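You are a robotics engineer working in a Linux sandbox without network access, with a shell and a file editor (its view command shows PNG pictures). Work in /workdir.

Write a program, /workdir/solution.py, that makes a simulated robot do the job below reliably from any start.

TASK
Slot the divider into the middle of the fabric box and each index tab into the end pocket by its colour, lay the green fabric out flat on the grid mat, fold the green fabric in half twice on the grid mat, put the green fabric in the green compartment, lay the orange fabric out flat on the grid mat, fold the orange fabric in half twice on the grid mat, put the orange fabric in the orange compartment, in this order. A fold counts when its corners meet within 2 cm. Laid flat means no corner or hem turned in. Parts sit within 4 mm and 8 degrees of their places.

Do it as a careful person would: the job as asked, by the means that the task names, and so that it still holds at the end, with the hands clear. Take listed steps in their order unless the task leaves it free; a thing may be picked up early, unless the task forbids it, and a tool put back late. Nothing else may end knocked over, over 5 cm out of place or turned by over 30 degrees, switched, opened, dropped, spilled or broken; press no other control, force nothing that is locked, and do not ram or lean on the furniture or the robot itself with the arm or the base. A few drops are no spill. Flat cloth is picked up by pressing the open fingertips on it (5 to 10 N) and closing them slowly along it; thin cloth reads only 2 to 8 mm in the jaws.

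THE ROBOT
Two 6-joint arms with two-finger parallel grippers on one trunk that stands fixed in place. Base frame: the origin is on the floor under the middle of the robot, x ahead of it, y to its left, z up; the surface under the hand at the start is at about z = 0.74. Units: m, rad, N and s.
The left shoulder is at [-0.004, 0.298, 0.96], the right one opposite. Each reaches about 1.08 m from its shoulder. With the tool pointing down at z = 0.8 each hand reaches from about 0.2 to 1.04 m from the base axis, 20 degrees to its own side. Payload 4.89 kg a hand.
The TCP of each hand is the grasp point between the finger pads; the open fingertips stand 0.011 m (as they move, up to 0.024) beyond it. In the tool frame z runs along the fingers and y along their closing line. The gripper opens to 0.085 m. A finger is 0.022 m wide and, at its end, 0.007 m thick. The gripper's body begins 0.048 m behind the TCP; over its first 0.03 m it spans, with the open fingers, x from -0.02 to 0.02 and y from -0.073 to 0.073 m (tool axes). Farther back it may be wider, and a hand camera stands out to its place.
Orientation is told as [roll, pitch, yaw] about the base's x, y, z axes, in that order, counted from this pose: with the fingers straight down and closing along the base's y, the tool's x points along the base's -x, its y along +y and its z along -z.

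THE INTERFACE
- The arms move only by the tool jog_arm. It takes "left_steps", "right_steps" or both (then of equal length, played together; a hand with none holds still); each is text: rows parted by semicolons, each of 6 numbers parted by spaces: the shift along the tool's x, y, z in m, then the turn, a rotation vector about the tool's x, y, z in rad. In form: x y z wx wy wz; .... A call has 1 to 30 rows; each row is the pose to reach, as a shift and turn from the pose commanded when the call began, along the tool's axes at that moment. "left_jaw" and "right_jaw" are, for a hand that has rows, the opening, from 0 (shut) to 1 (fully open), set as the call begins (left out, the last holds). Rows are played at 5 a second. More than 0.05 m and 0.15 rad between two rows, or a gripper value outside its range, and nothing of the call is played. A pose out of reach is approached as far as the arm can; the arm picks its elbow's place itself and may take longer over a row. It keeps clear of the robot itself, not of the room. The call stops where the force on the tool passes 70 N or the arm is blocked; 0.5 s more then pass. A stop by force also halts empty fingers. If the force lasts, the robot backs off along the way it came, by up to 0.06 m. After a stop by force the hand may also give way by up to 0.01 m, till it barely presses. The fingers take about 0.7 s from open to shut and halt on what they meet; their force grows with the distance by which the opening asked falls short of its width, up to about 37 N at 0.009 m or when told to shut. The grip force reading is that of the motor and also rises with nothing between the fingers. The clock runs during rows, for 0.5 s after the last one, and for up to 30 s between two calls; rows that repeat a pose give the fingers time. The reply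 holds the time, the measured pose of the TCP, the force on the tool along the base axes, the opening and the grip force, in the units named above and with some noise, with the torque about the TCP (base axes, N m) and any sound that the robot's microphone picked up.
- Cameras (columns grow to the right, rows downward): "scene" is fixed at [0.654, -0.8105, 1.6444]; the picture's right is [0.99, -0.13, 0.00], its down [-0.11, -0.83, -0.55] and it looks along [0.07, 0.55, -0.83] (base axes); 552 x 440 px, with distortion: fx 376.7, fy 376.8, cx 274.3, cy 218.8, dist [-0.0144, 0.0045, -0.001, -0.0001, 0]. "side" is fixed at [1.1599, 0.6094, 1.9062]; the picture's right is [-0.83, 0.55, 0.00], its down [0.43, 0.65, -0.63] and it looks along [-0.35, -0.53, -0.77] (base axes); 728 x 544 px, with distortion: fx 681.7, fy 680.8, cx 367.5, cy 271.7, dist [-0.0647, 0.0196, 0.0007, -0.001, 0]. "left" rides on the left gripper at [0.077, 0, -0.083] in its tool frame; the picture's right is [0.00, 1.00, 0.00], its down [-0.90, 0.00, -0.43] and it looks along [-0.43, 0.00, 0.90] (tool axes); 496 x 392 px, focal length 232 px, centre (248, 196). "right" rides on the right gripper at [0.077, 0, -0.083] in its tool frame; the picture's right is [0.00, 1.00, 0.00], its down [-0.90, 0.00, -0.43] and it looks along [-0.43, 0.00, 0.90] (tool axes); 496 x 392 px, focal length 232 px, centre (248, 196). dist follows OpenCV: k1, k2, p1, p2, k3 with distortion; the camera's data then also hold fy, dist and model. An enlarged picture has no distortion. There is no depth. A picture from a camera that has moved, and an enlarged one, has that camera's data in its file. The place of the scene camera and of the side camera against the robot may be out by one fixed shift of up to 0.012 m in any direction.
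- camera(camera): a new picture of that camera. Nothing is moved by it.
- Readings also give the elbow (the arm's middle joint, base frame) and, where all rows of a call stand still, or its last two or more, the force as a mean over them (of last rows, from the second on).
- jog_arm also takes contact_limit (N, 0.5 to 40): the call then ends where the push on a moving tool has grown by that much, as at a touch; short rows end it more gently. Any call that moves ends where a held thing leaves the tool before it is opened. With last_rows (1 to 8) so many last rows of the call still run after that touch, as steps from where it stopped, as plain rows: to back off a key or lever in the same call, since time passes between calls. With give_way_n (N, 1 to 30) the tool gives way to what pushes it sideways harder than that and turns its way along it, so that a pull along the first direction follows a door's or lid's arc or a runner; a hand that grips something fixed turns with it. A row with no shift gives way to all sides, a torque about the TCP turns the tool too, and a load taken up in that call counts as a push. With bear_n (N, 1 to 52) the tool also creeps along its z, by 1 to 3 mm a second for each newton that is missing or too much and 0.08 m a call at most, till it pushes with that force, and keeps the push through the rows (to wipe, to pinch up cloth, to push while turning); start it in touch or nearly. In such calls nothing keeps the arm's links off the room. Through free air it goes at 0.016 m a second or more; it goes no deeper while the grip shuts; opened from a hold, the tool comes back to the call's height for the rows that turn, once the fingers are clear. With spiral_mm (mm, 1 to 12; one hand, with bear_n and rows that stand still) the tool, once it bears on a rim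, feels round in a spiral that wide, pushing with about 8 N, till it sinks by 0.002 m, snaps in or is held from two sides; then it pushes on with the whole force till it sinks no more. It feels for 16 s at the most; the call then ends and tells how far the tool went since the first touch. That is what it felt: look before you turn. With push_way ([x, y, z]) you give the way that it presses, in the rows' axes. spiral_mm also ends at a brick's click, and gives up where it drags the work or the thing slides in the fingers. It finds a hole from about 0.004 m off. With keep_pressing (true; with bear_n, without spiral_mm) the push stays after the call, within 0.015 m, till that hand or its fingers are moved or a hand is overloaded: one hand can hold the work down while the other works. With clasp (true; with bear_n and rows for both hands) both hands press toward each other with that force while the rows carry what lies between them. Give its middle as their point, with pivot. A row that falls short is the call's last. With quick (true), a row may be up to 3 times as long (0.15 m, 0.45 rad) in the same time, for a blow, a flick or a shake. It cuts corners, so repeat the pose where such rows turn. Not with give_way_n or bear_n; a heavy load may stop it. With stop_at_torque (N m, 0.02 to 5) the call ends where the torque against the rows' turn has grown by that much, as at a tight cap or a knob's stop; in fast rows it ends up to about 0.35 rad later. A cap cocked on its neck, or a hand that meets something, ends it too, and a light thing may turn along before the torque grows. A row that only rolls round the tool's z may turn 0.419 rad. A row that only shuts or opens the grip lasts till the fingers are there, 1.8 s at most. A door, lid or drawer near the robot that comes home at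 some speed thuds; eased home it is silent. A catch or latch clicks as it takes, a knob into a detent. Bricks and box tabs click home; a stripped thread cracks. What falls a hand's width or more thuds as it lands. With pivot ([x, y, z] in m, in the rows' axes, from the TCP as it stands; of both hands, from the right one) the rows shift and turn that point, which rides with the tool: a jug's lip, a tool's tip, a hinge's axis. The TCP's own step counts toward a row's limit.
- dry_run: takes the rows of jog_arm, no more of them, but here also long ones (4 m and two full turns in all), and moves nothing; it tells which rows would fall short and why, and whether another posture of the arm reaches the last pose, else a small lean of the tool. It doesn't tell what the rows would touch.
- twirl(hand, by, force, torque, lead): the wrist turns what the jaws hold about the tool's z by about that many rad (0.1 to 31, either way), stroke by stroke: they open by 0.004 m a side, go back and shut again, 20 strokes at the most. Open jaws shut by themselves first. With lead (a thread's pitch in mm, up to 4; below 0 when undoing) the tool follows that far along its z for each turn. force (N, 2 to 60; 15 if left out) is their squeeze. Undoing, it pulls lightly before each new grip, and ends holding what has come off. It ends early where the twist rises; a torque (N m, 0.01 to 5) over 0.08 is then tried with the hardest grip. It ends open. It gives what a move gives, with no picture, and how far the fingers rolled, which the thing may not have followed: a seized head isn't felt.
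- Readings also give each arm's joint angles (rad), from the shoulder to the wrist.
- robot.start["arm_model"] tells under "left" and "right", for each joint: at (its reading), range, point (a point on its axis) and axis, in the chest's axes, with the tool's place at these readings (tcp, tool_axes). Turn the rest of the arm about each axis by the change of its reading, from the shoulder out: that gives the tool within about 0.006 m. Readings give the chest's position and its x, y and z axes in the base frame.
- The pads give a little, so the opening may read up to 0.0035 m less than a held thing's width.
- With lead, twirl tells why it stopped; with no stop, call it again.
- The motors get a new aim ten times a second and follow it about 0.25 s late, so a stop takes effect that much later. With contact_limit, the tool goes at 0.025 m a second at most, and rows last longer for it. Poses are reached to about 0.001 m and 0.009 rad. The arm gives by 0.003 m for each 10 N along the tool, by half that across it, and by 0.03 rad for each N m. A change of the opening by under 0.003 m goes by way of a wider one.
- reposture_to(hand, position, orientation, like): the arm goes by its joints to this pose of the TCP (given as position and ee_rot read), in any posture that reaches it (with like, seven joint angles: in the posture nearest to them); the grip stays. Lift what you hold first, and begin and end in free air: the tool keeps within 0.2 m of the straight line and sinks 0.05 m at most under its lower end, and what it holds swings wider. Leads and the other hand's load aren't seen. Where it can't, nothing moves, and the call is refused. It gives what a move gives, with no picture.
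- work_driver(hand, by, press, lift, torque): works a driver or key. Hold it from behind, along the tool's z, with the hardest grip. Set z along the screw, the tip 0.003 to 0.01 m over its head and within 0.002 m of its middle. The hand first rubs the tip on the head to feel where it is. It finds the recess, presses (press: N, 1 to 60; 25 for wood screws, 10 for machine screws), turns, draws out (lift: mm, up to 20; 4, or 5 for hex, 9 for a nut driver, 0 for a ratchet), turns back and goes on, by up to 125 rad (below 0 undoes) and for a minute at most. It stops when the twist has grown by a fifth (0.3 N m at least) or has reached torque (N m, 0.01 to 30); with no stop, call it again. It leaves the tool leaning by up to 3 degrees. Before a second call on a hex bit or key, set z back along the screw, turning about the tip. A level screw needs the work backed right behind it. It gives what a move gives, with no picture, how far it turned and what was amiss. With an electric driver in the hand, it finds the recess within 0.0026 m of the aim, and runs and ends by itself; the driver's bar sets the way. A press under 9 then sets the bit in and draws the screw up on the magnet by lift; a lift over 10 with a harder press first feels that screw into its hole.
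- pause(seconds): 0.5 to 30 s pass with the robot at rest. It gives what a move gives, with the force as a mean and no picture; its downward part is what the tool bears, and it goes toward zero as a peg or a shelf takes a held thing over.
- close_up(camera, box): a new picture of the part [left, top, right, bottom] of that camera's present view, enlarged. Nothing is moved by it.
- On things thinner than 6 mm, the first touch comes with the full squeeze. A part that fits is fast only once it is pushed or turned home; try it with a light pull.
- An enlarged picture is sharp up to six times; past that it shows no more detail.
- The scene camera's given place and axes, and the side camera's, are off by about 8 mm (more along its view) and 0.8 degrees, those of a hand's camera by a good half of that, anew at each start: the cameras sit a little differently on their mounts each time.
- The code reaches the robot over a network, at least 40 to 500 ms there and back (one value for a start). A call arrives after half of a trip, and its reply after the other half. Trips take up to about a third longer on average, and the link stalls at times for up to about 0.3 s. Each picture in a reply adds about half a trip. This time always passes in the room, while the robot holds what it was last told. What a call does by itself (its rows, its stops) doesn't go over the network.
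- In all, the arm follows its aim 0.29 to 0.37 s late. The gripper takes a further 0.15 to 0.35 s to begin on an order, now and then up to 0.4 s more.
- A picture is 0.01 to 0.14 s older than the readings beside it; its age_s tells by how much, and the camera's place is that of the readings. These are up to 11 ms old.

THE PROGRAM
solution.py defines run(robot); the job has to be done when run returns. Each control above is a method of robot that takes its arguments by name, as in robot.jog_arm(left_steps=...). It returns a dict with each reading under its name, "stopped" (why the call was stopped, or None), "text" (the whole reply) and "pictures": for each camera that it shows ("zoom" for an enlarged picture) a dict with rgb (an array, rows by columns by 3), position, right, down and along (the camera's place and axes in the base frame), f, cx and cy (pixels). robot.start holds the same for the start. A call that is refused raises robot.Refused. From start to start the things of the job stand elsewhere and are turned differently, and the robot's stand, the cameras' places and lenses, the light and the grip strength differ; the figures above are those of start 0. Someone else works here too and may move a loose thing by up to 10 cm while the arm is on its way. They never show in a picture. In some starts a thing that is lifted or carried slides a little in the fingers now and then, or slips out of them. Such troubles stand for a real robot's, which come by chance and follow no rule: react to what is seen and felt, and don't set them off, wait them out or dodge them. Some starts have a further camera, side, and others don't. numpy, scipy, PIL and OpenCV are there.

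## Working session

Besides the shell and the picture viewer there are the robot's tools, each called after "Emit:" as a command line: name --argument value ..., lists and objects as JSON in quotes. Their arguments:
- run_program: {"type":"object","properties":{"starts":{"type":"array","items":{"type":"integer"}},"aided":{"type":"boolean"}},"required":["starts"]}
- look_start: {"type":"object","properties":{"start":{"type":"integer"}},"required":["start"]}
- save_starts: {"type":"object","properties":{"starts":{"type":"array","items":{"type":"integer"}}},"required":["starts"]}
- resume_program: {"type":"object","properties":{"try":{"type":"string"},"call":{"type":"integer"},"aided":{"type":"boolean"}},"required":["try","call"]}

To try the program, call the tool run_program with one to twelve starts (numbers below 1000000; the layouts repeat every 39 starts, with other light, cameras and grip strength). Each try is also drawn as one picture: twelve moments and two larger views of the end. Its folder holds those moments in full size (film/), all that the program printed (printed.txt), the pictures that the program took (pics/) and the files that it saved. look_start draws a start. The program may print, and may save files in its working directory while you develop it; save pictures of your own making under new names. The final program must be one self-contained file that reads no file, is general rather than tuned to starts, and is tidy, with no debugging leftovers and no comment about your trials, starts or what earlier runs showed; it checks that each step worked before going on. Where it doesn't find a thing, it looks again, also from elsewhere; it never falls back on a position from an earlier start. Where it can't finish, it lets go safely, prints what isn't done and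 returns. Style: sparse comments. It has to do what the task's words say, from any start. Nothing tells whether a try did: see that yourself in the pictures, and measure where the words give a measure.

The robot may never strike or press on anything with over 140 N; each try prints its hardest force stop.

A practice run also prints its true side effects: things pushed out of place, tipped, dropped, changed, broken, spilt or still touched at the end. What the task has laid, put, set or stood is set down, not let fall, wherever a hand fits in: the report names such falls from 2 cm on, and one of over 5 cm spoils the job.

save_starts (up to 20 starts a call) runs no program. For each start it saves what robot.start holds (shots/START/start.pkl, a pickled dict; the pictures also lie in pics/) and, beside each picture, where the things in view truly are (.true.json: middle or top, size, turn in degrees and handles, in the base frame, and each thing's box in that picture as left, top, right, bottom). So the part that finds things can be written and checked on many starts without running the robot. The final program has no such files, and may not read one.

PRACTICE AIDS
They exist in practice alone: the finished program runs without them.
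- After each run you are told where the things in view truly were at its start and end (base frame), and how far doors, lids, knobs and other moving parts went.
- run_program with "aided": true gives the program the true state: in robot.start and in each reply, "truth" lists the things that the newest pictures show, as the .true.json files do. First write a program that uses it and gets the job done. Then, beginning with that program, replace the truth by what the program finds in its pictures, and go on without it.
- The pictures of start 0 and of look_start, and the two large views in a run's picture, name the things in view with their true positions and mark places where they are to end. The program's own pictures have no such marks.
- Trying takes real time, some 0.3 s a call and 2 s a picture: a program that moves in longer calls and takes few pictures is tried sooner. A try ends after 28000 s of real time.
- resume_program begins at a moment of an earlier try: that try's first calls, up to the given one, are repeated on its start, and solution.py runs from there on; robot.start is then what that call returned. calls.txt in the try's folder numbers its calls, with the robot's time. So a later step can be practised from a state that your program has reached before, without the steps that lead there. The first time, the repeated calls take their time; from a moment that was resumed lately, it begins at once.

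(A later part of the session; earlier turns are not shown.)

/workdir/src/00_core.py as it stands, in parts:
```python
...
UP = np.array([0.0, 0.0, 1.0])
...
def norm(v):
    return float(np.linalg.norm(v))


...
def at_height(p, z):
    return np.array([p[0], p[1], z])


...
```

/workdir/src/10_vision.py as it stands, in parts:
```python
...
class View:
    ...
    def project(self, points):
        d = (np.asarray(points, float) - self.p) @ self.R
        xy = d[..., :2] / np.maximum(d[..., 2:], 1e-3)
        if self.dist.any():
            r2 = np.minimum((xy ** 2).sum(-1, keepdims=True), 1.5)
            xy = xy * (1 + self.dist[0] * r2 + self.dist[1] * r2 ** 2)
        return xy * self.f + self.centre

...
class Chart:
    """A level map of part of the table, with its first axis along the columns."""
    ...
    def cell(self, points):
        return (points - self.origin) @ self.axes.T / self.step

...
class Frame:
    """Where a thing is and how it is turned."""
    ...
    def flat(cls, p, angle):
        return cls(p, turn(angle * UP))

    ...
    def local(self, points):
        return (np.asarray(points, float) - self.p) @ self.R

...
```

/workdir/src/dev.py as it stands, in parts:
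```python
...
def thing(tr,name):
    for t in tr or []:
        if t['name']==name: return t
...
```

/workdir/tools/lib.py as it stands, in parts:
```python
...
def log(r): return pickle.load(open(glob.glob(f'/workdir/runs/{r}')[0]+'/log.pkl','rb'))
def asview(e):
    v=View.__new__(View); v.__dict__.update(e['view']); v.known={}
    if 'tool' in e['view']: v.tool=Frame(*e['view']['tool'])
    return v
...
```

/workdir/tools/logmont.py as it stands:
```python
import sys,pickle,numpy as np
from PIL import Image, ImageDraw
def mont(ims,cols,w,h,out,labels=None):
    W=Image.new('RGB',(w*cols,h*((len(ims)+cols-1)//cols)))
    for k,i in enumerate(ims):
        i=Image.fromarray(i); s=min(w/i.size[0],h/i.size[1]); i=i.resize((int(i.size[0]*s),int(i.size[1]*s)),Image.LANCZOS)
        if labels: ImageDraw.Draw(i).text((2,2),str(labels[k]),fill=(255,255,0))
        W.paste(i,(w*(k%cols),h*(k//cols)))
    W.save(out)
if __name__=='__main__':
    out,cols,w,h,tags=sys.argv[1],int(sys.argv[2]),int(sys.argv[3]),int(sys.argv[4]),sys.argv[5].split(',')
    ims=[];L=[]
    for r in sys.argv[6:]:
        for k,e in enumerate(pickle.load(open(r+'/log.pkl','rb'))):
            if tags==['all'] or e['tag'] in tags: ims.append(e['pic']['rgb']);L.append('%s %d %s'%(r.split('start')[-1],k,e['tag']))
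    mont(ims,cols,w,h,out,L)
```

Emit:
run_program --starts '[100,101,102,103,104,105,106,107,108,109,110,111]' --aided true

```text
start 100: the program ran to its end; ended at 1001 s after 436 calls; force stops 0; side effects: none; picture: runs/024_start100/film.png
truly, at the start (base frame, m): divider middle [0.963, -0.296, 0.779], turned -96.0 degrees; green index tab middle [0.914, -0.341, 0.774], turned -96.0 degrees; orange index tab middle [0.924, -0.242, 0.774], turned -96.0 degrees; green fabric middle [0.62, -0.487, 0.755]; grid mat top [0.725, -0.226, 0.74], turned -99.0 degrees; green compartment top [0.719, 0.069, 0.746], turned -99.0 degrees; orange fabric middle [0.807, -0.548, 0.756]; orange compartment top [0.891, 0.042, 0.746], turned -99.0 degrees; fabric box middle [0.805, 0.055, 0.765], turned -99.0 degrees; doll bodice middle [0.655, 0.319, 0.758], turned -119.0 degrees; hat bobble middle [0.576, 0.332, 0.749], turned -99.0 degrees; doll hat middle [0.743, 0.3, 0.748], turned -99.0 degrees
truly, at the end (base frame, m): divider middle [0.807, 0.059, 0.779], turned -98.0 degrees; green index tab middle [0.632, 0.083, 0.79], turned -98.0 degrees; orange index tab middle [0.982, 0.034, 0.79], turned -98.0 degrees; green fabric middle [0.695, -0.237, 0.742]; grid mat top [0.725, -0.226, 0.74], turned -99.0 degrees; green compartment top [0.721, 0.071, 0.746], turned -98.0 degrees; orange fabric middle [0.807, -0.548, 0.756]; orange compartment top [0.893, 0.046, 0.746], turned -98.0 degrees; hat bobble middle [0.576, 0.332, 0.749], turned -99.0 degrees; doll bodice middle [0.655, 0.319, 0.758], turned -119.0 degrees; doll hat middle [0.743, 0.3, 0.748], turned -99.0 degrees; fabric box middle [0.807, 0.058, 0.765], turned -98.0 degrees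; divider block middle [0.943, -0.294, 0.75], turned -95.0 degrees; doll shoe middle [0.596, 0.419, 0.747], turned -129.0 degrees; striped doll stocking middle [0.677, 0.397, 0.758], turned -99.0 degrees

start 101: the program ran to its end; ended at 961 s after 537 calls; force stops 0; side effects: none; picture: runs/024_start101/film.png
truly, at the start (base frame, m): divider middle [1.003, -0.222, 0.779], turned -98.0 degrees; green index tab middle [0.952, -0.265, 0.774], turned -98.0 degrees; orange index tab middle [0.966, -0.166, 0.774], turned -98.0 degrees; green fabric middle [0.621, -0.487, 0.755]; grid mat top [0.725, -0.226, 0.74], turned -99.0 degrees; green compartment top [0.719, 0.069, 0.746], turned -99.0 degrees; orange fabric middle [0.807, -0.548, 0.756]; orange compartment top [0.891, 0.042, 0.746], turned -99.0 degrees; fabric box middle [0.805, 0.055, 0.765], turned -99.0 degrees; doll bodice middle [0.655, 0.319, 0.758], turned -119.0 degrees; hat bobble middle [0.576, 0.332, 0.749], turned -99.0 degrees
truly, at the end (base frame, m): divider middle [0.805, 0.055, 0.779], turned -99.0 degrees; green index tab middle [0.631, 0.083, 0.79], turned -99.0 degrees; orange index tab middle [0.979, 0.028, 0.79], turned -100.0 degrees; green fabric middle [0.72, 0.077, 0.752]; grid mat top [0.725, -0.226, 0.74], turned -99.0 degrees; green compartment top [0.719, 0.069, 0.746], turned -99.0 degrees; orange fabric middle [0.723, -0.226, 0.742]; orange compartment top [0.891, 0.042, 0.746], turned -99.0 degrees; hat bobble middle [0.576, 0.332, 0.749], turned -99.0 degrees; doll bodice middle [0.655, 0.319, 0.758], turned -119.0 degrees; doll hat middle [0.743, 0.3, 0.748], turned -99.0 degrees; fabric box middle [0.805, 0.055, 0.765], turned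 -99.0 degrees; doll shoe middle [0.596, 0.419, 0.747], turned -129.0 degrees; striped doll stocking middle [0.677, 0.397, 0.758], turned -99.0 degrees; divider block middle [0.969, -0.222, 0.75], turned -102.0 degrees

start 102: the program ran to its end; ended at 1029 s after 579 calls; force stops 0; side effects: none; picture: runs/024_start102/film.png
truly, at the start (base frame, m): divider middle [0.976, -0.211, 0.779], turned -133.0 degrees; green index tab middle [0.91, -0.218, 0.774], turned -133.0 degrees; orange index tab middle [0.977, -0.144, 0.774], turned -133.0 degrees; green fabric middle [0.621, -0.487, 0.755]; grid mat top [0.725, -0.226, 0.74], turned -99.0 degrees; green compartment top [0.719, 0.069, 0.746], turned -99.0 degrees; orange fabric middle [0.807, -0.548, 0.756]; orange compartment top [0.891, 0.042, 0.746], turned -99.0 degrees; fabric box middle [0.805, 0.055, 0.765], turned -99.0 degrees; doll bodice middle [0.655, 0.319, 0.758], turned -119.0 degrees; hat bobble middle [0.576, 0.332, 0.749], turned -99.0 degrees
truly, at the end (base frame, m): divider middle [0.805, 0.075, 0.779], turned -100.0 degrees; green index tab middle [0.632, 0.109, 0.79], turned -101.0 degrees; orange index tab middle [0.978, 0.044, 0.79], turned -101.0 degrees; green fabric middle [0.719, 0.085, 0.754]; grid mat top [0.725, -0.226, 0.74], turned -99.0 degrees; green compartment top [0.72, 0.092, 0.746], turned -101.0 degrees; orange fabric middle [0.895, 0.072, 0.756]; orange compartment top [0.891, 0.06, 0.746], turned -101.0 degrees; fabric box middle [0.805, 0.076, 0.765], turned -101.0 degrees; doll hat middle [0.743, 0.3, 0.748], turned -99.0 degrees; doll bodice middle [0.655, 0.319, 0.758], turned -119.0 degrees; hat bobble middle [0.576,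 0.332, 0.749], turned -99.0 degrees; doll flounce middle [0.761, 0.383, 0.747], turned -99.0 degrees; striped doll stocking middle [0.677, 0.397, 0.758], turned -99.0 degrees; doll shoe middle [0.596, 0.419, 0.747], turned -129.0 degrees; doll arm middle [0.858, 0.45, 0.78], turned -99.0 degrees

start 103: the program ran to its end; ended at 951 s after 495 calls; force stops 0; side effects: none; picture: runs/024_start103/film.png
truly, at the start (base frame, m): divider middle [1.001, -0.23, 0.779], turned -72.0 degrees; green index tab middle [0.975, -0.291, 0.774], turned -72.0 degrees; orange index tab middle [0.943, -0.196, 0.774], turned -72.0 degrees; green fabric middle [0.621, -0.487, 0.755]; grid mat top [0.725, -0.226, 0.74], turned -99.0 degrees; green compartment top [0.719, 0.069, 0.746], turned -99.0 degrees; orange fabric middle [0.807, -0.548, 0.756]; orange compartment top [0.891, 0.042, 0.746], turned -99.0 degrees; fabric box middle [0.805, 0.055, 0.765], turned -99.0 degrees; doll bodice middle [0.655, 0.319, 0.758], turned -119.0 degrees; hat bobble middle [0.576, 0.332, 0.749], turned -99.0 degrees; doll hat middle [0.743, 0.3, 0.748], turned -99.0 degrees
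truly, at the end (base frame, m): divider middle [0.805, 0.07, 0.779], turned 80.0 degrees; green index tab middle [0.632, 0.103, 0.79], turned -100.0 degrees; orange index tab middle [0.979, 0.039, 0.79], turned -102.0 degrees; green fabric middle [0.719, 0.083, 0.75]; grid mat top [0.725, -0.226, 0.74], turned -99.0 degrees; green compartment top [0.72, 0.087, 0.746], turned -101.0 degrees; orange fabric middle [0.71, -0.216, 0.742]; orange compartment top [0.891, 0.055, 0.746], turned -101.0 degrees; hat bobble middle [0.576, 0.332, 0.749], turned -99.0 degrees; doll bodice middle [0.655, 0.319, 0.758], turned -119.0 degrees; fabric box middle [0.805, 0.071, 0.765], turned -101.0 degrees; doll hat middle [0.743, 0.3, 0.748], turned -99.0 degrees; doll shoe middle [0.596, 0.419, 0.747], turned -129.0 degrees; striped doll stocking middle [0.677, 0.397, 0.758], turned -99.0 degrees; divider block middle [0.968, -0.238, 0.75], turned -60.0 degrees

start 104: the program ran to its end; ended at 974 s after 507 calls; force stops 0; side effects: none; picture: runs/024_start104/film.png
truly, at the start (base frame, m): divider middle [0.986, -0.192, 0.779], turned -116.0 degrees; green index tab middle [0.925, -0.218, 0.774], turned -116.0 degrees; orange index tab middle [0.969, -0.128, 0.774], turned -116.0 degrees; green fabric middle [0.62, -0.487, 0.755]; grid mat top [0.725, -0.226, 0.74], turned -99.0 degrees; green compartment top [0.719, 0.069, 0.746], turned -99.0 degrees; orange fabric middle [0.807, -0.548, 0.756]; orange compartment top [0.891, 0.042, 0.746], turned -99.0 degrees; fabric box middle [0.805, 0.055, 0.765], turned -99.0 degrees
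truly, at the end (base frame, m): divider middle [0.807, 0.058, 0.779], turned -98.0 degrees; green index tab middle [0.632, 0.083, 0.79], turned -98.0 degrees; orange index tab middle [0.982, 0.034, 0.79], turned -98.0 degrees; green fabric middle [0.723, 0.075, 0.751]; grid mat top [0.725, -0.226, 0.74], turned -99.0 degrees; green compartment top [0.721, 0.071, 0.746], turned -98.0 degrees; orange fabric middle [0.7, -0.214, 0.743]; orange compartment top [0.893, 0.047, 0.746], turned -98.0 degrees; hat bobble middle [0.576, 0.332, 0.749], turned -99.0 degrees; doll bodice middle [0.655, 0.319, 0.758], turned -119.0 degrees; doll hat middle [0.743, 0.3, 0.748], turned -99.0 degrees; fabric box middle [0.807, 0.059, 0.765], turned -98.0 degrees; doll shoe middle [0.596, 0.419, 0.747], turned -129.0 degrees; striped doll stocking middle [0.677, 0.397, 0.758], turned -99.0 degrees; divider block middle [0.967, -0.182, 0.75], turned -116.0 degrees

start 105: the program ran to its end; ended at 976 s after 522 calls; force stops 0; side effects: none; picture: runs/024_start105/film.png
truly, at the start (base frame, m): divider middle [0.978, -0.236, 0.779], turned -96.0 degrees; green index tab middle [0.929, -0.281, 0.774], turned -96.0 degrees; orange index tab middle [0.939, -0.182, 0.774], turned -96.0 degrees; green fabric middle [0.62, -0.487, 0.755]; grid mat top [0.725, -0.226, 0.74], turned -99.0 degrees; green compartment top [0.719, 0.069, 0.746], turned -99.0 degrees; orange fabric middle [0.807, -0.548, 0.756]; orange compartment top [0.891, 0.042, 0.746], turned -99.0 degrees; fabric box middle [0.805, 0.055, 0.765], turned -99.0 degrees; doll bodice middle [0.655, 0.319, 0.758], turned -119.0 degrees; doll hat middle [0.743, 0.3, 0.748], turned -99.0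 degrees; hat bobble middle [0.576, 0.332, 0.749], turned -99.0 degrees; striped doll stocking middle [0.677, 0.397, 0.758], turned -99.0 degrees; doll flounce middle [0.761, 0.383, 0.747], turned -99.0 degrees; doll shoe middle [0.596, 0.419, 0.747], turned -129.0 degrees
truly, at the end (base frame, m): divider middle [0.804, 0.067, 0.779], turned -100.0 degrees; green index tab middle [0.66, 0.036, 0.748], turned -99.0 degrees; orange index tab middle [0.978, 0.039, 0.79], turned -101.0 degrees; green fabric middle [0.727, 0.085, 0.75]; grid mat top [0.725, -0.226, 0.74], turned -99.0 degrees; green compartment top [0.718, 0.082, 0.746], turned -100.0 degrees; orange fabric middle [0.744, -0.219, 0.742]; orange compartment top [0.89, 0.053, 0.746], turned -100.0 degrees; hat bobble middle [0.576, 0.332, 0.749], turned -99.0 degrees; doll bodice middle [0.655, 0.319, 0.758], turned -119.0 degrees; fabric box middle [0.804, 0.067, 0.765], turned -100.0 degrees; doll hat middle [0.743, 0.3, 0.748], turned -99.0 degrees; doll shoe middle [0.596, 0.419, 0.747], turned -129.0 degrees; divider block middle [0.956, -0.234, 0.75], turned -96.0 degrees; striped doll stocking middle [0.677, 0.397, 0.758], turned -99.0 degrees

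start 106: the program ran to its end; ended at 1057 s after 536 calls; force stops 0; side effects: none; picture: runs/024_start106/film.png
truly, at the start (base frame, m): divider middle [0.981, -0.265, 0.779], turned -83.0 degrees; green index tab middle [0.944, -0.32, 0.774], turned -83.0 degrees; orange index tab middle [0.931, -0.221, 0.774], turned -83.0 degrees; green fabric middle [0.621, -0.487, 0.755]; grid mat top [0.725, -0.226, 0.74], turned -99.0 degrees; green compartment top [0.719, 0.069, 0.746], turned -99.0 degrees; orange fabric middle [0.807, -0.548, 0.756]; orange compartment top [0.891, 0.042, 0.746], turned -99.0 degrees; fabric box middle [0.805, 0.055, 0.765], turned -99.0 degrees; yellow doll t-shirt middle [0.694, -0.855, 0.761]
truly, at the end (base frame, m): divider middle [0.803, 0.059, 0.779], turned -99.0 degrees; green index tab middle [0.629, 0.085, 0.79], turned -98.0 degrees; orange index tab middle [0.977, 0.033, 0.79], turned -100.0 degrees; green fabric middle [0.722, 0.085, 0.751]; grid mat top [0.725, -0.226, 0.74], turned -99.0 degrees; green compartment top [0.717, 0.073, 0.746], turned -99.0 degrees; orange fabric middle [0.743, -0.162, 0.744]; orange compartment top [0.889, 0.047, 0.746], turned -99.0 degrees; hat bobble middle [0.576, 0.332, 0.749], turned -99.0 degrees; doll bodice middle [0.655, 0.319, 0.758], turned -119.0 degrees; fabric box middle [0.803, 0.06, 0.765], turned -99.0 degrees; divider block middle [0.943, -0.271, 0.75], turned -90.0 degrees; doll hat middle [0.743, 0.3, 0.748], turned -99.0 degrees; doll shoe middle [0.596, 0.419, 0.747], turned -129.0 degrees; striped doll stocking middle [0.677, 0.397, 0.758], turned -99.0 degrees

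start 107: the program ran to its end; ended at 1009 s after 515 calls; force stops 0; side effects: none; picture: runs/024_start107/film.png
truly, at the start (base frame, m): divider middle [0.947, -0.285, 0.779], turned -114.0 degrees; green index tab middle [0.886, -0.313, 0.774], turned -114.0 degrees; orange index tab middle [0.927, -0.221, 0.774], turned -114.0 degrees; green fabric middle [0.621, -0.487, 0.755]; grid mat top [0.725, -0.226, 0.74], turned -99.0 degrees; green compartment top [0.719, 0.069, 0.746], turned -99.0 degrees; orange fabric middle [0.807, -0.548, 0.756]; orange compartment top [0.891, 0.042, 0.746], turned -99.0 degrees; fabric box middle [0.805, 0.055, 0.765], turned -99.0 degrees; yellow doll t-shirt middle [0.694, -0.855, 0.761]
truly, at the end (base frame, m): divider middle [0.987, -0.09, 0.743], turned -108.0 degrees; green index tab middle [0.631, 0.087, 0.79], turned -98.0 degrees; orange index tab middle [0.98, 0.033, 0.79], turned -99.0 degrees; green fabric middle [0.708, 0.063, 0.753]; grid mat top [0.725, -0.226, 0.74], turned -99.0 degrees; green compartment top [0.719, 0.073, 0.746], turned -99.0 degrees; orange fabric middle [0.807, -0.548, 0.756]; orange compartment top [0.891, 0.047, 0.746], turned -99.0 degrees; hat bobble middle [0.576, 0.332, 0.749], turned -99.0 degrees; doll bodice middle [0.655, 0.319, 0.758], turned -119.0 degrees; doll hat middle [0.743, 0.3, 0.748], turned -99.0 degrees; fabric box middle [0.805, 0.06, 0.765], turned -99.0 degrees; yellow doll t-shirt middle [0.694, -0.855, 0.761]; doll shoe middle [0.596, 0.419, 0.747], turned -129.0 degrees; striped doll stocking middle [0.677, 0.397, 0.758], turned -99.0 degrees

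start 108: the program ran to its end; ended at 964 s after 525 calls; force stops 0; side effects: none; picture: runs/024_start108/film.png
truly, at the start (base frame, m): divider middle [0.947, -0.305, 0.779], turned -93.0 degrees; green index tab middle [0.901, -0.353, 0.774], turned -93.0 degrees; orange index tab middle [0.905, -0.253, 0.774], turned -93.0 degrees; green fabric middle [0.621, -0.487, 0.755]; grid mat top [0.725, -0.226, 0.74], turned -99.0 degrees; green compartment top [0.719, 0.069, 0.746], turned -99.0 degrees; orange fabric middle [0.807, -0.548, 0.756]; orange compartment top [0.891, 0.042, 0.746], turned -99.0 degrees; fabric box middle [0.805, 0.055, 0.765], turned -99.0 degrees
truly, at the end (base frame, m): divider middle [0.804, 0.069, 0.779], turned -99.0 degrees; green index tab middle [0.629, 0.096, 0.79], turned -99.0 degrees; orange index tab middle [0.979, 0.043, 0.79], turned -100.0 degrees; green fabric middle [0.632, -0.245, 0.748]; grid mat top [0.725, -0.226, 0.74], turned -99.0 degrees; green compartment top [0.718, 0.083, 0.746], turned -99.0 degrees; orange fabric middle [0.807, -0.548, 0.756]; orange compartment top [0.89, 0.056, 0.746], turned -99.0 degrees; hat bobble middle [0.576, 0.332, 0.749], turned -99.0 degrees; doll bodice middle [0.655, 0.319, 0.758], turned -119.0 degrees; divider block middle [0.925, -0.304, 0.75], turned -93.0 degrees; fabric box middle [0.804, 0.07, 0.765], turned -99.0 degrees; doll hat middle [0.743, 0.3, 0.748], turned -99.0 degrees; doll shoe middle [0.596, 0.419, 0.747], turned -129.0 degrees; striped doll stocking middle [0.677, 0.397, 0.758], turned -99.0 degrees

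start 109: the program ran to its end; ended at 951 s after 453 calls; force stops 0; side effects: none; picture: runs/024_start109/film.png
truly, at the start (base frame, m): divider middle [1.007, -0.194, 0.779], turned -138.0 degrees; green index tab middle [0.94, -0.195, 0.774], turned -138.0 degrees; orange index tab middle [1.014, -0.127, 0.774], turned -138.0 degrees; green fabric middle [0.62, -0.487, 0.755]; grid mat top [0.725, -0.226, 0.74], turned -99.0 degrees; green compartment top [0.719, 0.069, 0.746], turned -99.0 degrees; orange fabric middle [0.807, -0.548, 0.756]; orange compartment top [0.891, 0.042, 0.746], turned -99.0 degrees; fabric box middle [0.805, 0.055, 0.765], turned -99.0 degrees; doll bodice middle [0.655, 0.319, 0.758], turned -119.0 degrees; hat bobble middle [0.576, 0.332, 0.749], turned -99.0 degrees; doll hat middle [0.743, 0.3, 0.748], turned -99.0 degrees
truly, at the end (base frame, m): divider middle [0.805, 0.058, 0.779], turned -98.0 degrees; green index tab middle [0.631, 0.083, 0.79], turned -99.0 degrees; orange index tab middle [0.98, 0.032, 0.79], turned -99.0 degrees; green fabric middle [0.723, 0.066, 0.75]; grid mat top [0.725, -0.226, 0.74], turned -99.0 degrees; green compartment top [0.719, 0.07, 0.746], turned -98.0 degrees; orange fabric middle [0.65, -0.216, 0.751]; orange compartment top [0.891, 0.045, 0.746], turned -98.0 degrees; hat bobble middle [0.576, 0.332, 0.749], turned -99.0 degrees; doll bodice middle [0.655, 0.319, 0.758], turned -119.0 degrees; fabric box middle [0.805, 0.058, 0.765], turned -98.0 degrees; doll hat middle [0.743, 0.3, 0.748], turned -99.0 degrees; doll shoe middle [0.596, 0.419, 0.747], turned -129.0 degrees; striped doll stocking middle [0.677, 0.397, 0.758], turned -99.0 degrees

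start 110: the program ran to its end; ended at 834 s after 422 calls; force stops 0; side effects: none; picture: runs/024_start110/film.png
truly, at the start (base frame, m): divider middle [0.953, -0.295, 0.779], turned -118.0 degrees; green index tab middle [0.891, -0.319, 0.774], turned -118.0 degrees; orange index tab middle [0.938, -0.23, 0.774], turned -118.0 degrees; green fabric middle [0.621, -0.487, 0.755]; grid mat top [0.725, -0.226, 0.74], turned -99.0 degrees; green compartment top [0.719, 0.069, 0.746], turned -99.0 degrees; orange fabric middle [0.807, -0.548, 0.756]; orange compartment top [0.891, 0.042, 0.746], turned -99.0 degrees; fabric box middle [0.805, 0.055, 0.765], turned -99.0 degrees; doll bodice middle [0.655, 0.319, 0.758], turned -119.0 degrees; hat bobble middle [0.576, 0.332, 0.749], turned -99.0 degrees
truly, at the end (base frame, m): divider middle [0.804, 0.055, 0.779], turned -99.0 degrees; green index tab middle [0.629, 0.083, 0.79], turned -99.0 degrees; orange index tab middle [0.979, 0.028, 0.79], turned -99.0 degrees; green fabric middle [0.723, 0.077, 0.749]; grid mat top [0.725, -0.226, 0.74], turned -99.0 degrees; green compartment top [0.718, 0.069, 0.746], turned -99.0 degrees; orange fabric middle [0.88, 0.052, 0.751]; orange compartment top [0.89, 0.042, 0.746], turned -99.0 degrees; fabric box middle [0.804, 0.055, 0.765], turned -99.0 degrees; hat bobble middle [0.576, 0.332, 0.749], turned -99.0 degrees; doll bodice middle [0.655, 0.319, 0.758], turned -119.0 degrees; doll hat middle [0.743, 0.3, 0.748], turned -99.0 degrees; divider block middle [0.934, -0.285, 0.75], turned -118.0 degrees; doll shoe middle [0.596, 0.419, 0.747], turned -129.0 degrees; striped doll stocking middle [0.677, 0.397, 0.758], turned -99.0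 degrees

start 111: the program ran to its end; ended at 980 s after 512 calls; force stops 0; side effects: none; picture: runs/024_start111/film.png
truly, at the start (base frame, m): divider middle [0.966, -0.216, 0.779], turned -91.0 degrees; green index tab middle [0.921, -0.265, 0.774], turned -91.0 degrees; orange index tab middle [0.923, -0.165, 0.774], turned -91.0 degrees; green fabric middle [0.62, -0.487, 0.755]; grid mat top [0.725, -0.226, 0.74], turned -99.0 degrees; green compartment top [0.719, 0.069, 0.746], turned -99.0 degrees; orange fabric middle [0.807, -0.548, 0.756]; orange compartment top [0.891, 0.042, 0.746], turned -99.0 degrees; fabric box middle [0.805, 0.055, 0.765], turned -99.0 degrees; doll bodice middle [0.655, 0.319, 0.758], turned -119.0 degrees; hat bobble middle [0.576, 0.332, 0.749], turned -99.0 degrees
truly, at the end (base frame, m): divider middle [0.807, 0.061, 0.779], turned -99.0 degrees; green index tab middle [0.633, 0.091, 0.79], turned -99.0 degrees; orange index tab middle [0.98, 0.03, 0.79], turned -100.0 degrees; green fabric middle [0.729, 0.071, 0.75]; grid mat top [0.725, -0.226, 0.74], turned -99.0 degrees; green compartment top [0.721, 0.075, 0.746], turned -100.0 degrees; orange fabric middle [0.807, -0.548, 0.756]; orange compartment top [0.893, 0.045, 0.746], turned -100.0 degrees; hat bobble middle [0.576, 0.332, 0.749], turned -99.0 degrees; doll bodice middle [0.655, 0.319, 0.758], turned -119.0 degrees; doll hat middle [0.743, 0.3, 0.748], turned -99.0 degrees; fabric box middle [0.807, 0.06, 0.765], turned -100.0 degrees; yellow doll t-shirt middle [0.694, -0.856, 0.761]; doll shoe middle [0.596, 0.419, 0.747], turned -129.0 degrees; striped doll stocking middle [0.677, 0.397, 0.758], turned -99.0 degrees
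```

```bash
cd /workdir && for s in 100 101 102 103 104 105; do echo "== $s"; grep -E 'RIGID|FAILED|TROUBLE|FOLD|STOWED|FLAT|DONE|TIME|Traceback|Error|OFF' runs/024_start$s/notes.txt | cut -c1-170; done
```

```text
== 100
[31 74 #10] TROUBLE the divider is not in the fingers
[115 247 #31] RIGID DONE
[142 319 #36] OFF left 0.0086 0.014 None
[287 662 #62] OFF left 0.0057 0.003 stopped in row 2 (right hand): the held thing left the tool; the commanded pose is now the measured one
[287 662 #62] OFF right 0.0041 0.001 stopped in row 2 (right hand): the held thing left the tool; the commanded pose is now the measured one
[292 676 #62] TROUBLE the pinch missed the green fabric
[437 1000 #86] TIME UP
== 101
[103 174 #27] RIGID DONE
[356 626 #65] cloth 0.0578 [11. -2.  6.  9.] [243. 245. 239. 228. 335. 340.  10.] FLAT
[372 660 #68] FOLD1 green [116. 116.] [1. 7. 4. 9.] True
[388 685 #71] FOLD2 green [167. 123. 113. 114. 119.] [13. 14. 10. 30.] True
[400 710 #73] STOWED green [168. 122. 111. 119. 115.] (array([-1.,  8.,  9.]), array([-2.,  6., 13.]), 0.773) [-3.  5.  8.]
[419 742 #78] TROUBLE the pinch missed the orange fabric
[458 820 #84] TROUBLE the pinch missed the orange fabric
[538 960 #99] TIME UP
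== 102
[90 145 #24] RIGID DONE
[214 358 #44] cloth 0.0576 [11. -2.  6.  7.] [240. 244. 231. 243. 344. 333.   8.] FLAT
[225 372 #47] cloth 0.0581 [ 9. -1.  6.  6.] [240. 245. 234. 243. 345. 335.   7.] FLAT
[241 405 #50] FOLD1 green [116. 122.] [10.  4.  6. 14.] True
[257 434 #53] FOLD2 green [170. 121. 129. 117. 116.] [ 3.  6.  3. 22.] True
[269 456 #55] STOWED green [171. 116. 120. 126. 119.] (array([-1.,  3.,  6.]), array([-3.,  5.,  8.]), 0.764) [-1.  3.  8.]
[391 679 #78] cloth 0.0562 [12. -2.  5. 10.] [241. 238. 237. 237. 349. 324.   9.] FLAT
[402 695 #81] cloth 0.0573 [ 8. -5.  3.  6.] [241. 239. 240. 237. 351. 325.   8.] FLAT
[418 723 #84] FOLD1 orange [120.  98.] [ 4. 15. 13. 30.] True
[434 749 #87] FOLD2 orange [163. 109. 125. 122. 105.] [ 4. 13. 15. 31.] True
[446 773 #89] STOWED orange [168. 110. 132. 121. 104.] (array([ 1., 12., 10.]), array([-3., -2., 18.]), 0.787) [-0.  4.  8.]
[446 773 #89] ALL DONE
[536 948 #102] cloth 0.0583 [ 8. -1.  5.  6.] [238. 244. 246. 234. 341. 339.   9.] FLAT
[552 979 #105] FOLD1 green [122. 120.] [ 2.  5.  7. 12.] True
[568 1005 #108] FOLD2 green [165. 114. 120. 121. 109.] [ 1.  4.  6. 31.] True
[580 1029 #110] STOWED green [171. 108. 146. 109. 108.] (array([-2., -9.,  9.]), array([-7., -8., 11.]), 0.785) [ 8. -6.  8.]
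== 103
[101 176 #27] RIGID DONE
[140 260 #35] OFF left 0.0066 0.002 stopped in row 2 (left hand): the held thing left the tool; the commanded pose is now the measured one
[140 260 #35] OFF right 0.0068 0.002 stopped in row 2 (left hand): the held thing left the tool; the commanded pose is now the measured one
[145 267 #35] TROUBLE the pinch missed the green fabric
[205 380 #46] cloth 0.0575 [10. -2.  8.  8.] [239. 241. 235. 241. 343. 334.  10.] FLAT
[216 396 #49] cloth 0.0576 [ 6. -5.  7.  8.] [243. 240. 232. 240. 342. 333.  11.] FLAT
[232 430 #52] FOLD1 green [116. 102.] [ 6.  6. 11. 14.] True
[248 458 #55] FOLD2 green [212.  76. 119. 151. 173.] [ 4. 73. 40. 30.] False
[359 681 #74] cloth 0.0590 [7. 4. 7. 9.] [237. 239. 242. 237. 333. 342.  10.] FLAT
[375 715 #77] FOLD1 green [116. 111.] [ 7.  4.  4. 17.] True
[391 745 #80] FOLD2 green [172. 122. 122. 115. 121.] [ 0.  3.  6. 18.] True
[403 769 #82] STOWED green [170. 108. 120. 129. 121.] (array([-1., -7.,  5.]), array([-3., -5.,  9.]), 0.766) [ 2. -3.  8.]
[422 799 #87] TROUBLE the pinch missed the orange fabric
[496 950 #99] TIME UP
== 104
[86 147 #24] RIGID DONE
[168 312 #39] cloth 0.0576 [10. -3.  5.  6.] [240. 242. 237. 242. 344. 335.   7.] FLAT
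[179 327 #42] cloth 0.0573 [11. -1.  6.  6.] [234. 242. 238. 243. 341. 336.   9.] FLAT
[195 361 #45] FOLD1 green [117. 120.] [ 6.  2.  3. 15.] True
[211 388 #48] FOLD2 green [170. 128. 123. 115. 113.] [ 1.  2.  7. 30.] True
[223 412 #50] STOWED green [168. 120. 116. 118. 115.] (array([1., 5., 7.]), array([ 4.,  6., 14.]), 0.768) [3. 4. 8.]
[408 767 #79] cloth 0.0580 [12.  1.  8.  9.] [245. 226. 241. 233. 341. 326.  10.] FLAT
[424 801 #82] FOLD1 orange [114. 109.] [ 4.  9.  8. 14.] True
[440 828 #85] FOLD2 orange [214.  61. 114. 167. 192.] [17. 56. 21. 30.] False
[508 974 #94] TIME UP
== 105
[56 108 #15] OFF right 0.0029 0.004 stopped in row 17 (right hand): the held thing left the tool; the commanded pose is now the measured one
[56 108 #15] TROUBLE the green index tab is not in the fingers
[88 166 #30] FAILED green a place is out of sight
[119 212 #37] RIGID DONE
[231 436 #57] cloth 0.0570 [11.  0.  6.  8.] [239. 233. 242. 237. 336. 337.   8.] FLAT
[311 576 #73] cloth 0.0586 [12.  1.  4.  8.] [233. 243. 244. 239. 342. 336.   9.] FLAT
[322 591 #76] cloth 0.0584 [11. -1.  3.  7.] [233. 242. 244. 239. 340. 338.   9.] FLAT
[338 624 #79] FOLD1 green [121. 118.] [2. 3. 4. 9.] True
[354 651 #82] FOLD2 green [177. 123. 129. 118. 122.] [-2. 10.  9. 17.] True
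[366 674 #84] STOWED green [170. 121. 115. 127. 119.] (array([5., 3., 4.]), array([2., 4., 7.]), 0.764) [1. 3. 8.]
[385 704 #89] TROUBLE the pinch missed the orange fabric
[523 976 #107] TIME UP
```

```bash
cd /workdir && for s in 106 107 108 109 110 111; do echo "== $s"; grep -E 'RIGID|FAILED|TROUBLE|FOLD|STOWED|FLAT|DONE|TIME|Traceback|Error|OFF' runs/024_start$s/notes.txt | cut -c1-170; done
```

```text
== 106
[111 194 #29] RIGID DONE
[185 344 #43] cloth 0.0581 [ 9. -0.  8.  6.] [240. 243. 233. 240. 336. 339.   9.] FLAT
[212 387 #49] cloth 0.0584 [ 6. -1.  6.  5.] [238. 243. 235. 241. 336. 341.   9.] FLAT
[228 418 #52] FOLD1 green [131. 116.] [ 5. 10.  8. 13.] True
[244 445 #55] FOLD2 green [179. 121. 125. 131. 119.] [ 0. 14.  7. 24.] True
[256 470 #57] STOWED green [178. 119. 124. 130. 115.] (array([ 4., 11.,  7.]), array([7., 8., 7.]), 0.773) [7. 8. 8.]
[298 562 #65] TROUBLE the pinch missed the orange fabric
[482 943 #89] cloth 0.0586 [10.  1.  6.  7.] [235. 236. 242. 237. 330. 341.  12.] FLAT
[498 976 #92] FOLD1 orange [111. 117.] [ 3.  7.  6. 13.] True
[514 1006 #95] FOLD2 orange [229.  76. 134. 174. 179.] [16. 84. 26. 31.] False
[537 1057 #98] TIME UP
== 107
[34 68 #10] OFF right 0.0531 0.037 stopped in row 13 (right hand): the held thing left the tool; the commanded pose is now the measured one
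[34 68 #10] TROUBLE the divider is not in the fingers
[68 148 #26] FAILED brown the divider was not found
[113 229 #36] RIGID DONE
[132 268 #41] OFF left 0.0090 0.015 None
[132 268 #41] TROUBLE the pinch missed the green fabric
[149 297 #45] TROUBLE the pinch missed the green fabric
[268 554 #63] OFF left 0.0055 0.002 stopped in row 2 (right hand): the held thing left the tool; the commanded pose is now the measured one
[268 554 #63] OFF right 0.0065 0.007 stopped in row 2 (right hand): the held thing left the tool; the commanded pose is now the measured one
[273 562 #63] TROUBLE the pinch missed the green fabric
[382 755 #84] cloth 0.0579 [12.  2.  6.  6.] [239. 237. 244. 242. 340. 340.   7.] FLAT
[398 785 #87] FOLD1 green [116. 116.] [ 4.  5.  5. 11.] True
[414 810 #90] FOLD2 green [213. 183. 111. 129.  93.] [-4. 64. 40. 30.] False
[462 917 #96] cloth 0.0579 [7. 0. 5. 8.] [234. 242. 241. 229. 324. 344.  13.] FLAT
[478 946 #99] FOLD1 green [119. 116.] [ 3.  7.  6. 14.] True
[494 971 #102] FOLD2 green [175. 128. 139. 105. 121.] [ 1. 14. 15. 30.] True
[506 995 #104] STOWED green [177. 118. 115. 137. 112.] (array([-12., -14.,   9.]), array([-5., -3., 13.]), 0.78) [ -6. -10.   8.]
[516 1008 #109] TIME UP
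== 108
[88 148 #24] RIGID DONE
[174 313 #38] cloth 0.0577 [11.  0.  7.  7.] [237. 241. 232. 240. 340. 332.  14.] FLAT
[201 352 #44] cloth 0.0581 [10. -1.  5.  7.] [237. 243. 237. 242. 342. 337.   9.] FLAT
[217 380 #47] FOLD1 green [112. 120.] [12.  3.  4. 17.] True
[233 406 #50] FOLD2 green [219.  85. 120. 156. 172.] [-7. 60. 20. 31.] False
[378 669 #74] cloth 0.0582 [10.  0.  7.  7.] [242. 237. 239. 230. 340. 330.   9.] FLAT
[394 704 #77] FOLD1 green [101. 106.] [ 7. 13. 14. 11.] True
[410 729 #80] FOLD2 green [178. 125. 115. 134.  94.] [ 8. 37. 37. 31.] False
[526 964 #95] TIME UP
== 109
[103 204 #27] RIGID DONE
[226 479 #49] OFF right 0.0081 0.006 None
[350 731 #70] cloth 0.0580 [11. -1.  5.  9.] [240. 243. 240. 238. 344. 335.  10.] FLAT
[361 751 #73] cloth 0.0580 [12. -1.  5.  8.] [240. 240. 238. 239. 344. 332.   9.] FLAT
[377 786 #76] FOLD1 green [116. 112.] [ 5.  6.  4. 13.] True
[393 817 #79] FOLD2 green [172. 125. 129. 115. 116.] [ 2.  5.  5. 19.] True
[404 845 #80] OFF right 0.0090 0.007 None
[405 845 #81] STOWED green [171. 116. 120. 125. 116.] (array([ 3., -4.,  5.]), array([ 1., -2.,  7.]), 0.768) [ 2. -5.  8.]
[424 884 #86] TROUBLE the pinch missed the orange fabric
[454 951 #92] TIME UP
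== 110
[88 163 #24] RIGID DONE
[160 305 #38] cloth 0.0579 [ 9. -2.  6.  7.] [242. 238. 243. 241. 341. 341.   9.] FLAT
[176 340 #41] FOLD1 green [120. 121.] [ 3.  2.  3. 14.] True
[192 367 #44] FOLD2 green [172. 122. 122. 118. 120.] [-1.  3.  5. 18.] True
[204 394 #46] STOWED green [174. 116. 121. 131. 121.] (array([1., 5., 5.]), array([-1.,  7.,  7.]), 0.762) [0. 8. 8.]
[379 742 #75] cloth 0.0589 [11.  0.  4.  6.] [242. 238. 239. 239. 339. 338.  18.] FLAT
[395 778 #78] FOLD1 orange [115. 116.] [ 5.  6.  3. 11.] True
[411 808 #81] FOLD2 orange [168. 124. 119. 115. 112.] [ 4.  7.  9. 30.] True
[423 833 #83] STOWED orange [169. 122. 113. 133. 110.] (array([-12.,   5.,   7.]), array([-10.,   7.,  13.]), 0.773) [-15.   9.   8.]
[423 833 #83] ALL DONE
== 111
[89 147 #24] RIGID DONE
[147 258 #35] cloth 0.0570 [ 9. -4.  7.  6.] [238. 242. 229. 239. 339. 331.   8.] FLAT
[163 290 #38] FOLD1 green [119. 117.] [ 7.  1.  4. 13.] True
[179 320 #41] FOLD2 green [168. 116. 117. 124. 112.] [ 4. 22. 22. 30.] False
[459 877 #83] cloth 0.0579 [ 8. -1.  5.  7.] [238. 242. 239. 240. 338. 340.   9.] FLAT
[475 911 #86] FOLD1 green [118. 117.] [ 4.  3.  2. 10.] True
[491 942 #89] FOLD2 green [171. 122. 121. 122. 119.] [ 2.  5.  3. 20.] True
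[503 966 #91] STOWED green [172. 122. 113. 122. 119.] (array([ 6., -3.,  5.]), array([ 4., -3.,  6.]), 0.767) [ 5. -2.  8.]
[513 980 #96] TIME UP
```

```bash
cd /workdir/tools && cat > folds.py <<'E'
from lib import *
# folds.py run out size starts... : each fold sequence (flat, strip, packet, stowed)
run,out,size=sys.argv[1],sys.argv[2],int(sys.argv[3])
MT=Frame.flat([.725,-.226,.74],np.radians(-9)); ims=[];L=[]
def pic(e,centre,half):
    v=asview(e); ch=Chart(at_height(centre,.745),(half,half),.0006,np.radians(-9))
    im=cv2.remap(v.rgb,v.project(ch.points).astype(np.float32),None,cv2.INTER_LINEAR)
    im=np.clip(im*(170/max(np.percentile(im,85),60)),0,255).astype(np.uint8)
    for p,d in e.get('grips',[]):
        w=np.cross(UP,d)*.011
        for sg in(1,-1): cv2.line(im,*(tuple(int(x) for x in ch.cell(p+sg*d*.02+t*w)) for t in(1,-1)),(255,0,255),3)
    return im[::-1]
for s in sys.argv[4:]:
    lg=log(f'{run}_start{s}'); sv=[(k,e) for k,e in enumerate(lg) if 'folds' in e or 'floor' in e]
    for i,(k,e) in enumerate(sv):
        if 'floor' in e or not (e['folds']==1 and i+1<len(sv) and sv[i+1][1].get('folds') in(2,3)): continue
        for j in range(3):
            if i+j<len(sv) and (j<2 or 'floor' in sv[i+j][1]):
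                k,e=sv[i+j]; t=thing(e['truth'],e['colour']+' fabric')
                ims.append(pic(e,np.array(t['centre']),.14 if j==0 else .11)); L.append('%s/%d'%(s,k))
            else: ims.append(np.zeros((9,9,3),np.uint8)); L.append('')
mont(ims,1920//size//3*3,size,size,out,L)
E
sed -i 's/^def asview/def thing(tr,name):\n    for t in tr or []:\n        if t["name"]==name: return t\ndef asview/' lib.py
python3 folds.py 024 ../view/a.png 213 101 102 103 104 105 106 107 108 109 110 111
python3 - <<'E'
from lib import *
lg=log('024_start102')
for k in (47,50,53,55): print(thing(lg[k-3 if k<55 else k-1]['truth'],'green fabric'))
E
```

```text
{'name': 'green fabric', 'centre': [0.724, -0.224, 0.741], 'corners': [[0.614, -0.092, 0.74], [0.593, -0.331, 0.742], [0.837, -0.355, 0.741], [0.855, -0.122, 0.744]], 'top_z': 0.747}
{'name': 'green fabric', 'centre': [0.712, -0.222, 0.743], 'corners': [[0.66, -0.094, 0.749], [0.648, -0.341, 0.757], [0.763, -0.349, 0.741], [0.781, -0.111, 0.748]], 'top_z': 0.757}
{'name': 'green fabric', 'centre': [0.679, -0.199, 0.746], 'corners': [[0.62, -0.14, 0.746], [0.619, -0.26, 0.765], [0.733, -0.267, 0.74], [0.736, -0.138, 0.748]], 'top_z': 0.765}
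{'name': 'green fabric', 'centre': [0.723, 0.08, 0.75], 'corners': [[0.672, 0.149, 0.76], [0.651, 0.036, 0.746], [0.775, 0.013, 0.748], [0.79, 0.132, 0.754]], 'top_z': 0.764}
```

View /workdir/view/a.png

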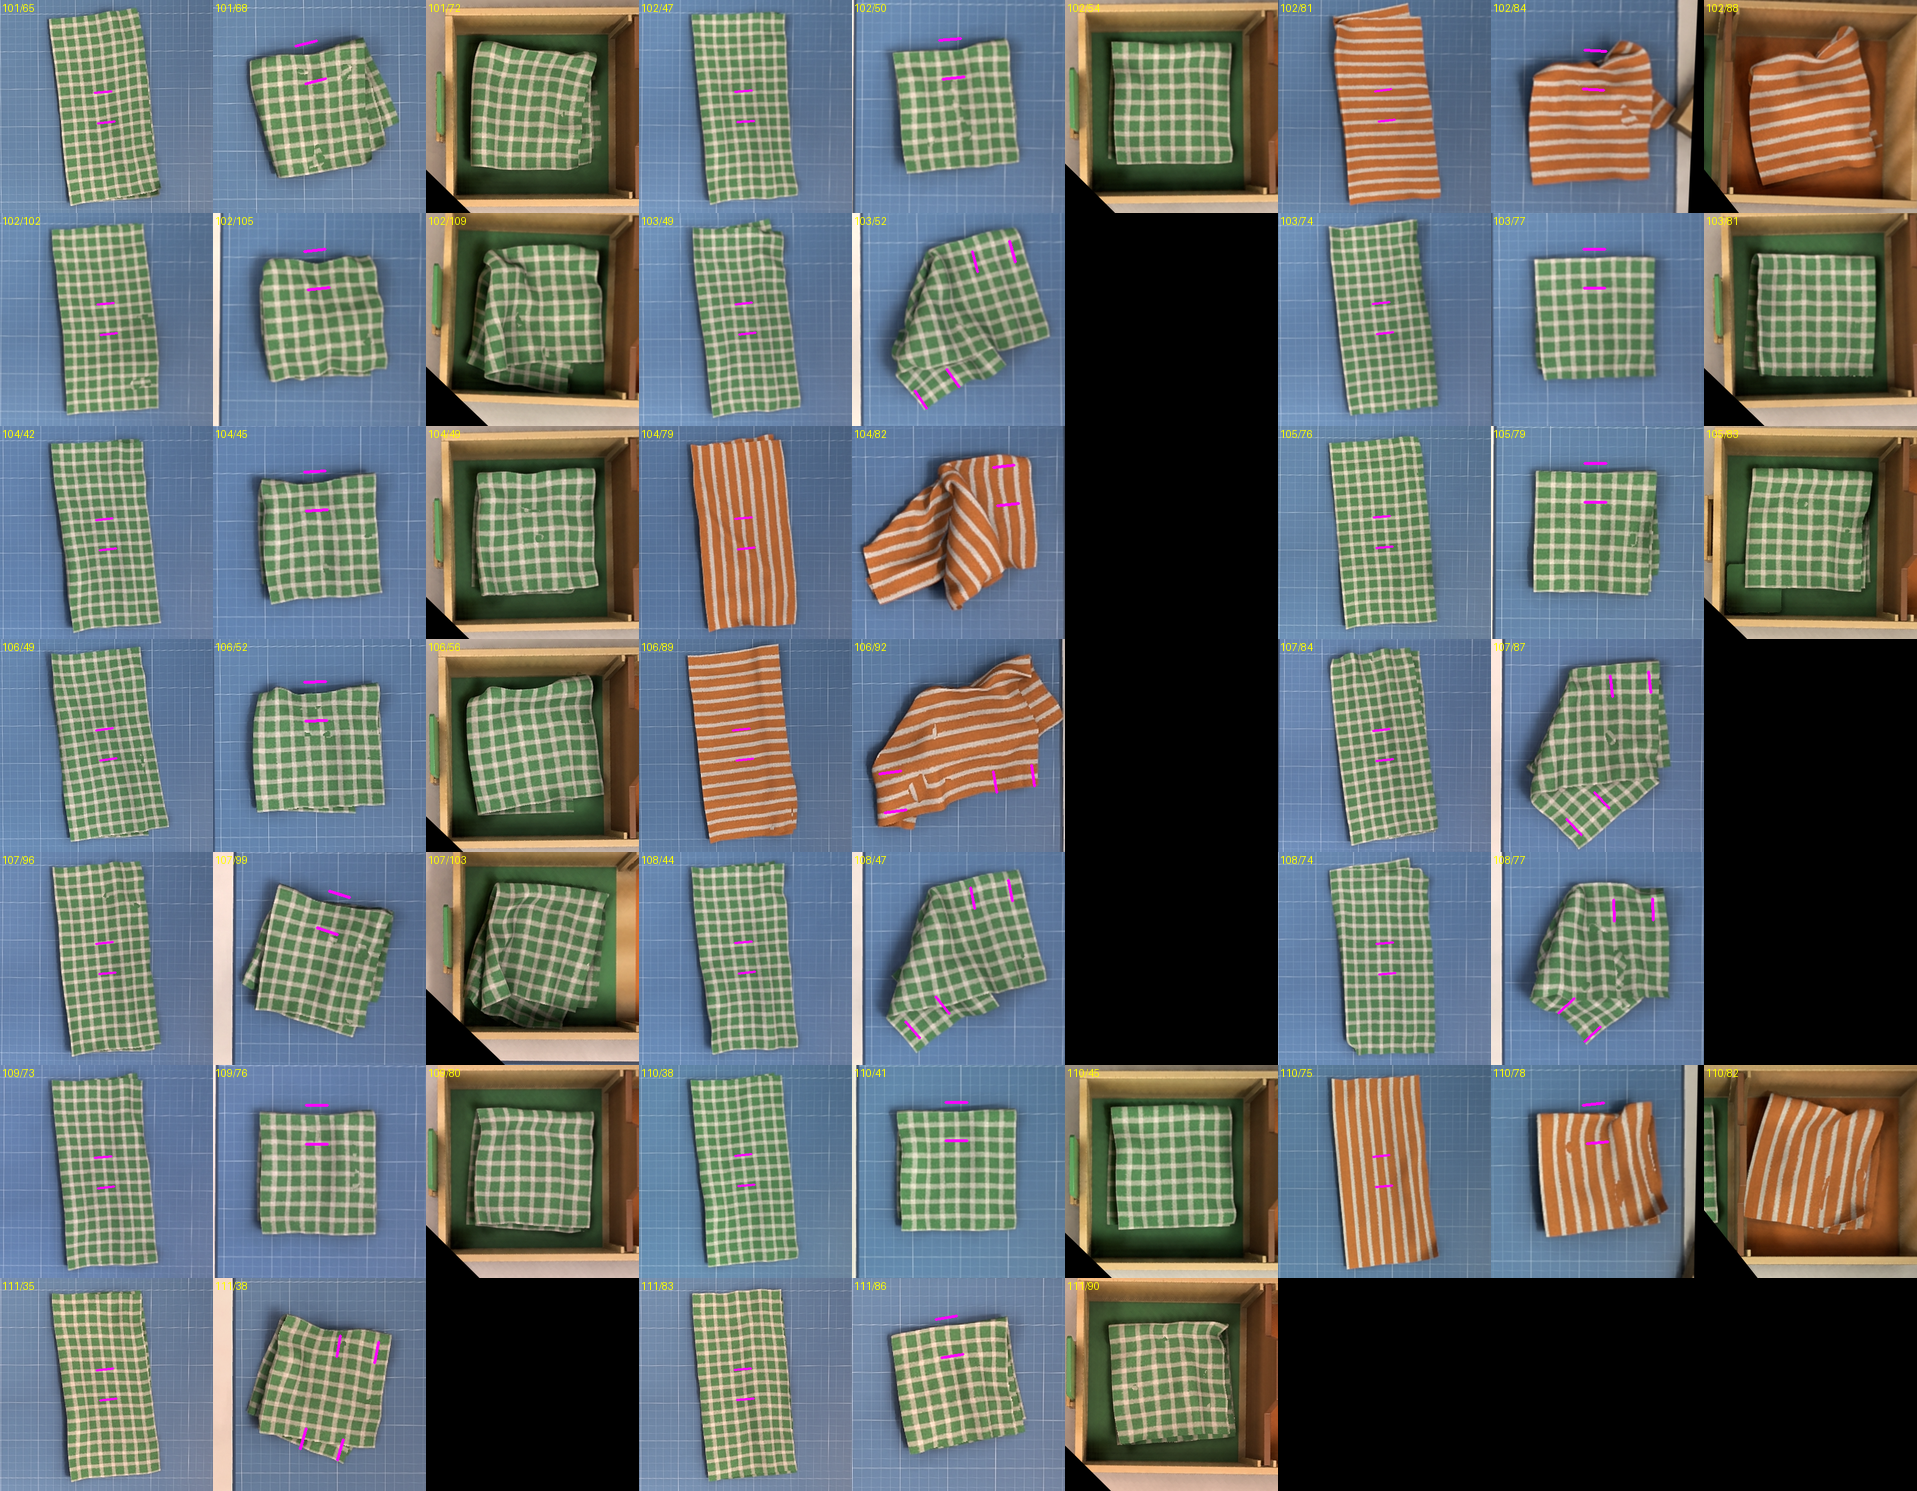

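```bash
cd /workdir/tools && cat > seq3.py <<'E'
from lib import *
import re
# seq3.py run size out colour starts... : spreading steps with the action taken
run,size,out,colour=sys.argv[1],int(sys.argv[2]),sys.argv[3],sys.argv[4]
MT=Frame.flat([.725,-.226,.74],np.radians(-9)); ims=[];L=[]; n=1920//size
for s in sys.argv[5:]:
    lg=log(f'{run}_start{s}'); N=open(f'/workdir/runs/{run}_start{s}/notes.txt').read().split('\n'); row=[]
    for k,e in enumerate(lg):
        if e.get('folds')!=0 or e['colour']!=colour: continue
        v=asview(e); t=thing(e['truth'],colour+' fabric'); c=MT.local(t['centre'])
        ch=Chart(at_height(MT.p if norm(c[:2])<.15 else t['centre'],.742),(.2,.2),.0015,np.radians(-9))
        im=cv2.remap(v.rgb,v.project(ch.points).astype(np.float32),None,cv2.INTER_LINEAR)
        im=np.clip(im*(170/max(np.percentile(im,85),60)),0,255).astype(np.uint8)
        for p,d in e.get('grips',[]):
            w=np.cross(UP,d)*.011
            for sg in(1,-1): cv2.line(im,*(tuple(int(x) for x in ch.cell(p+sg*d*.02+t*w)) for t in(1,-1)),(255,0,255),3)
        for a,b,d,inw in e.get('strokes',[]):
            P=lambda p:tuple(int(x) for x in ch.cell(p)); cl=(255,0,0) if inw else (255,255,0)
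            cv2.arrowedLine(im,P(b),P(d),cl,2); cv2.circle(im,P(a),3,cl,-1)
        T=' '.join(l for l in N if '#%d]'%(k+3) in l); a=''
        m=re.search(r'pair \S+ \S+ (hem)? (\S+) t(\S+)',T)
        if m: a=('H' if m[1] else 'P')+('+' if float(m[2])>0 else '-')
        for w,x in(('hang','hang'),('shift','shift'),('flaw','iron'),('TROUBLE',' MISS'),('FLAT',' FLAT')): a+=x*(w in T)
        row.append((im[::-1],'%s/%d %s'%(s,k,a)))
    row+=[(np.zeros((9,9,3),np.uint8),'')]*(-len(row)%n); ims+=[x[0] for x in row]; L+=[x[1] for x in row]
mont(ims,n,size,size,out,L)
E
python3 seq3.py 024 192 ../view/a.png green 100 101 109 105 107
```

```text
(no output)
```

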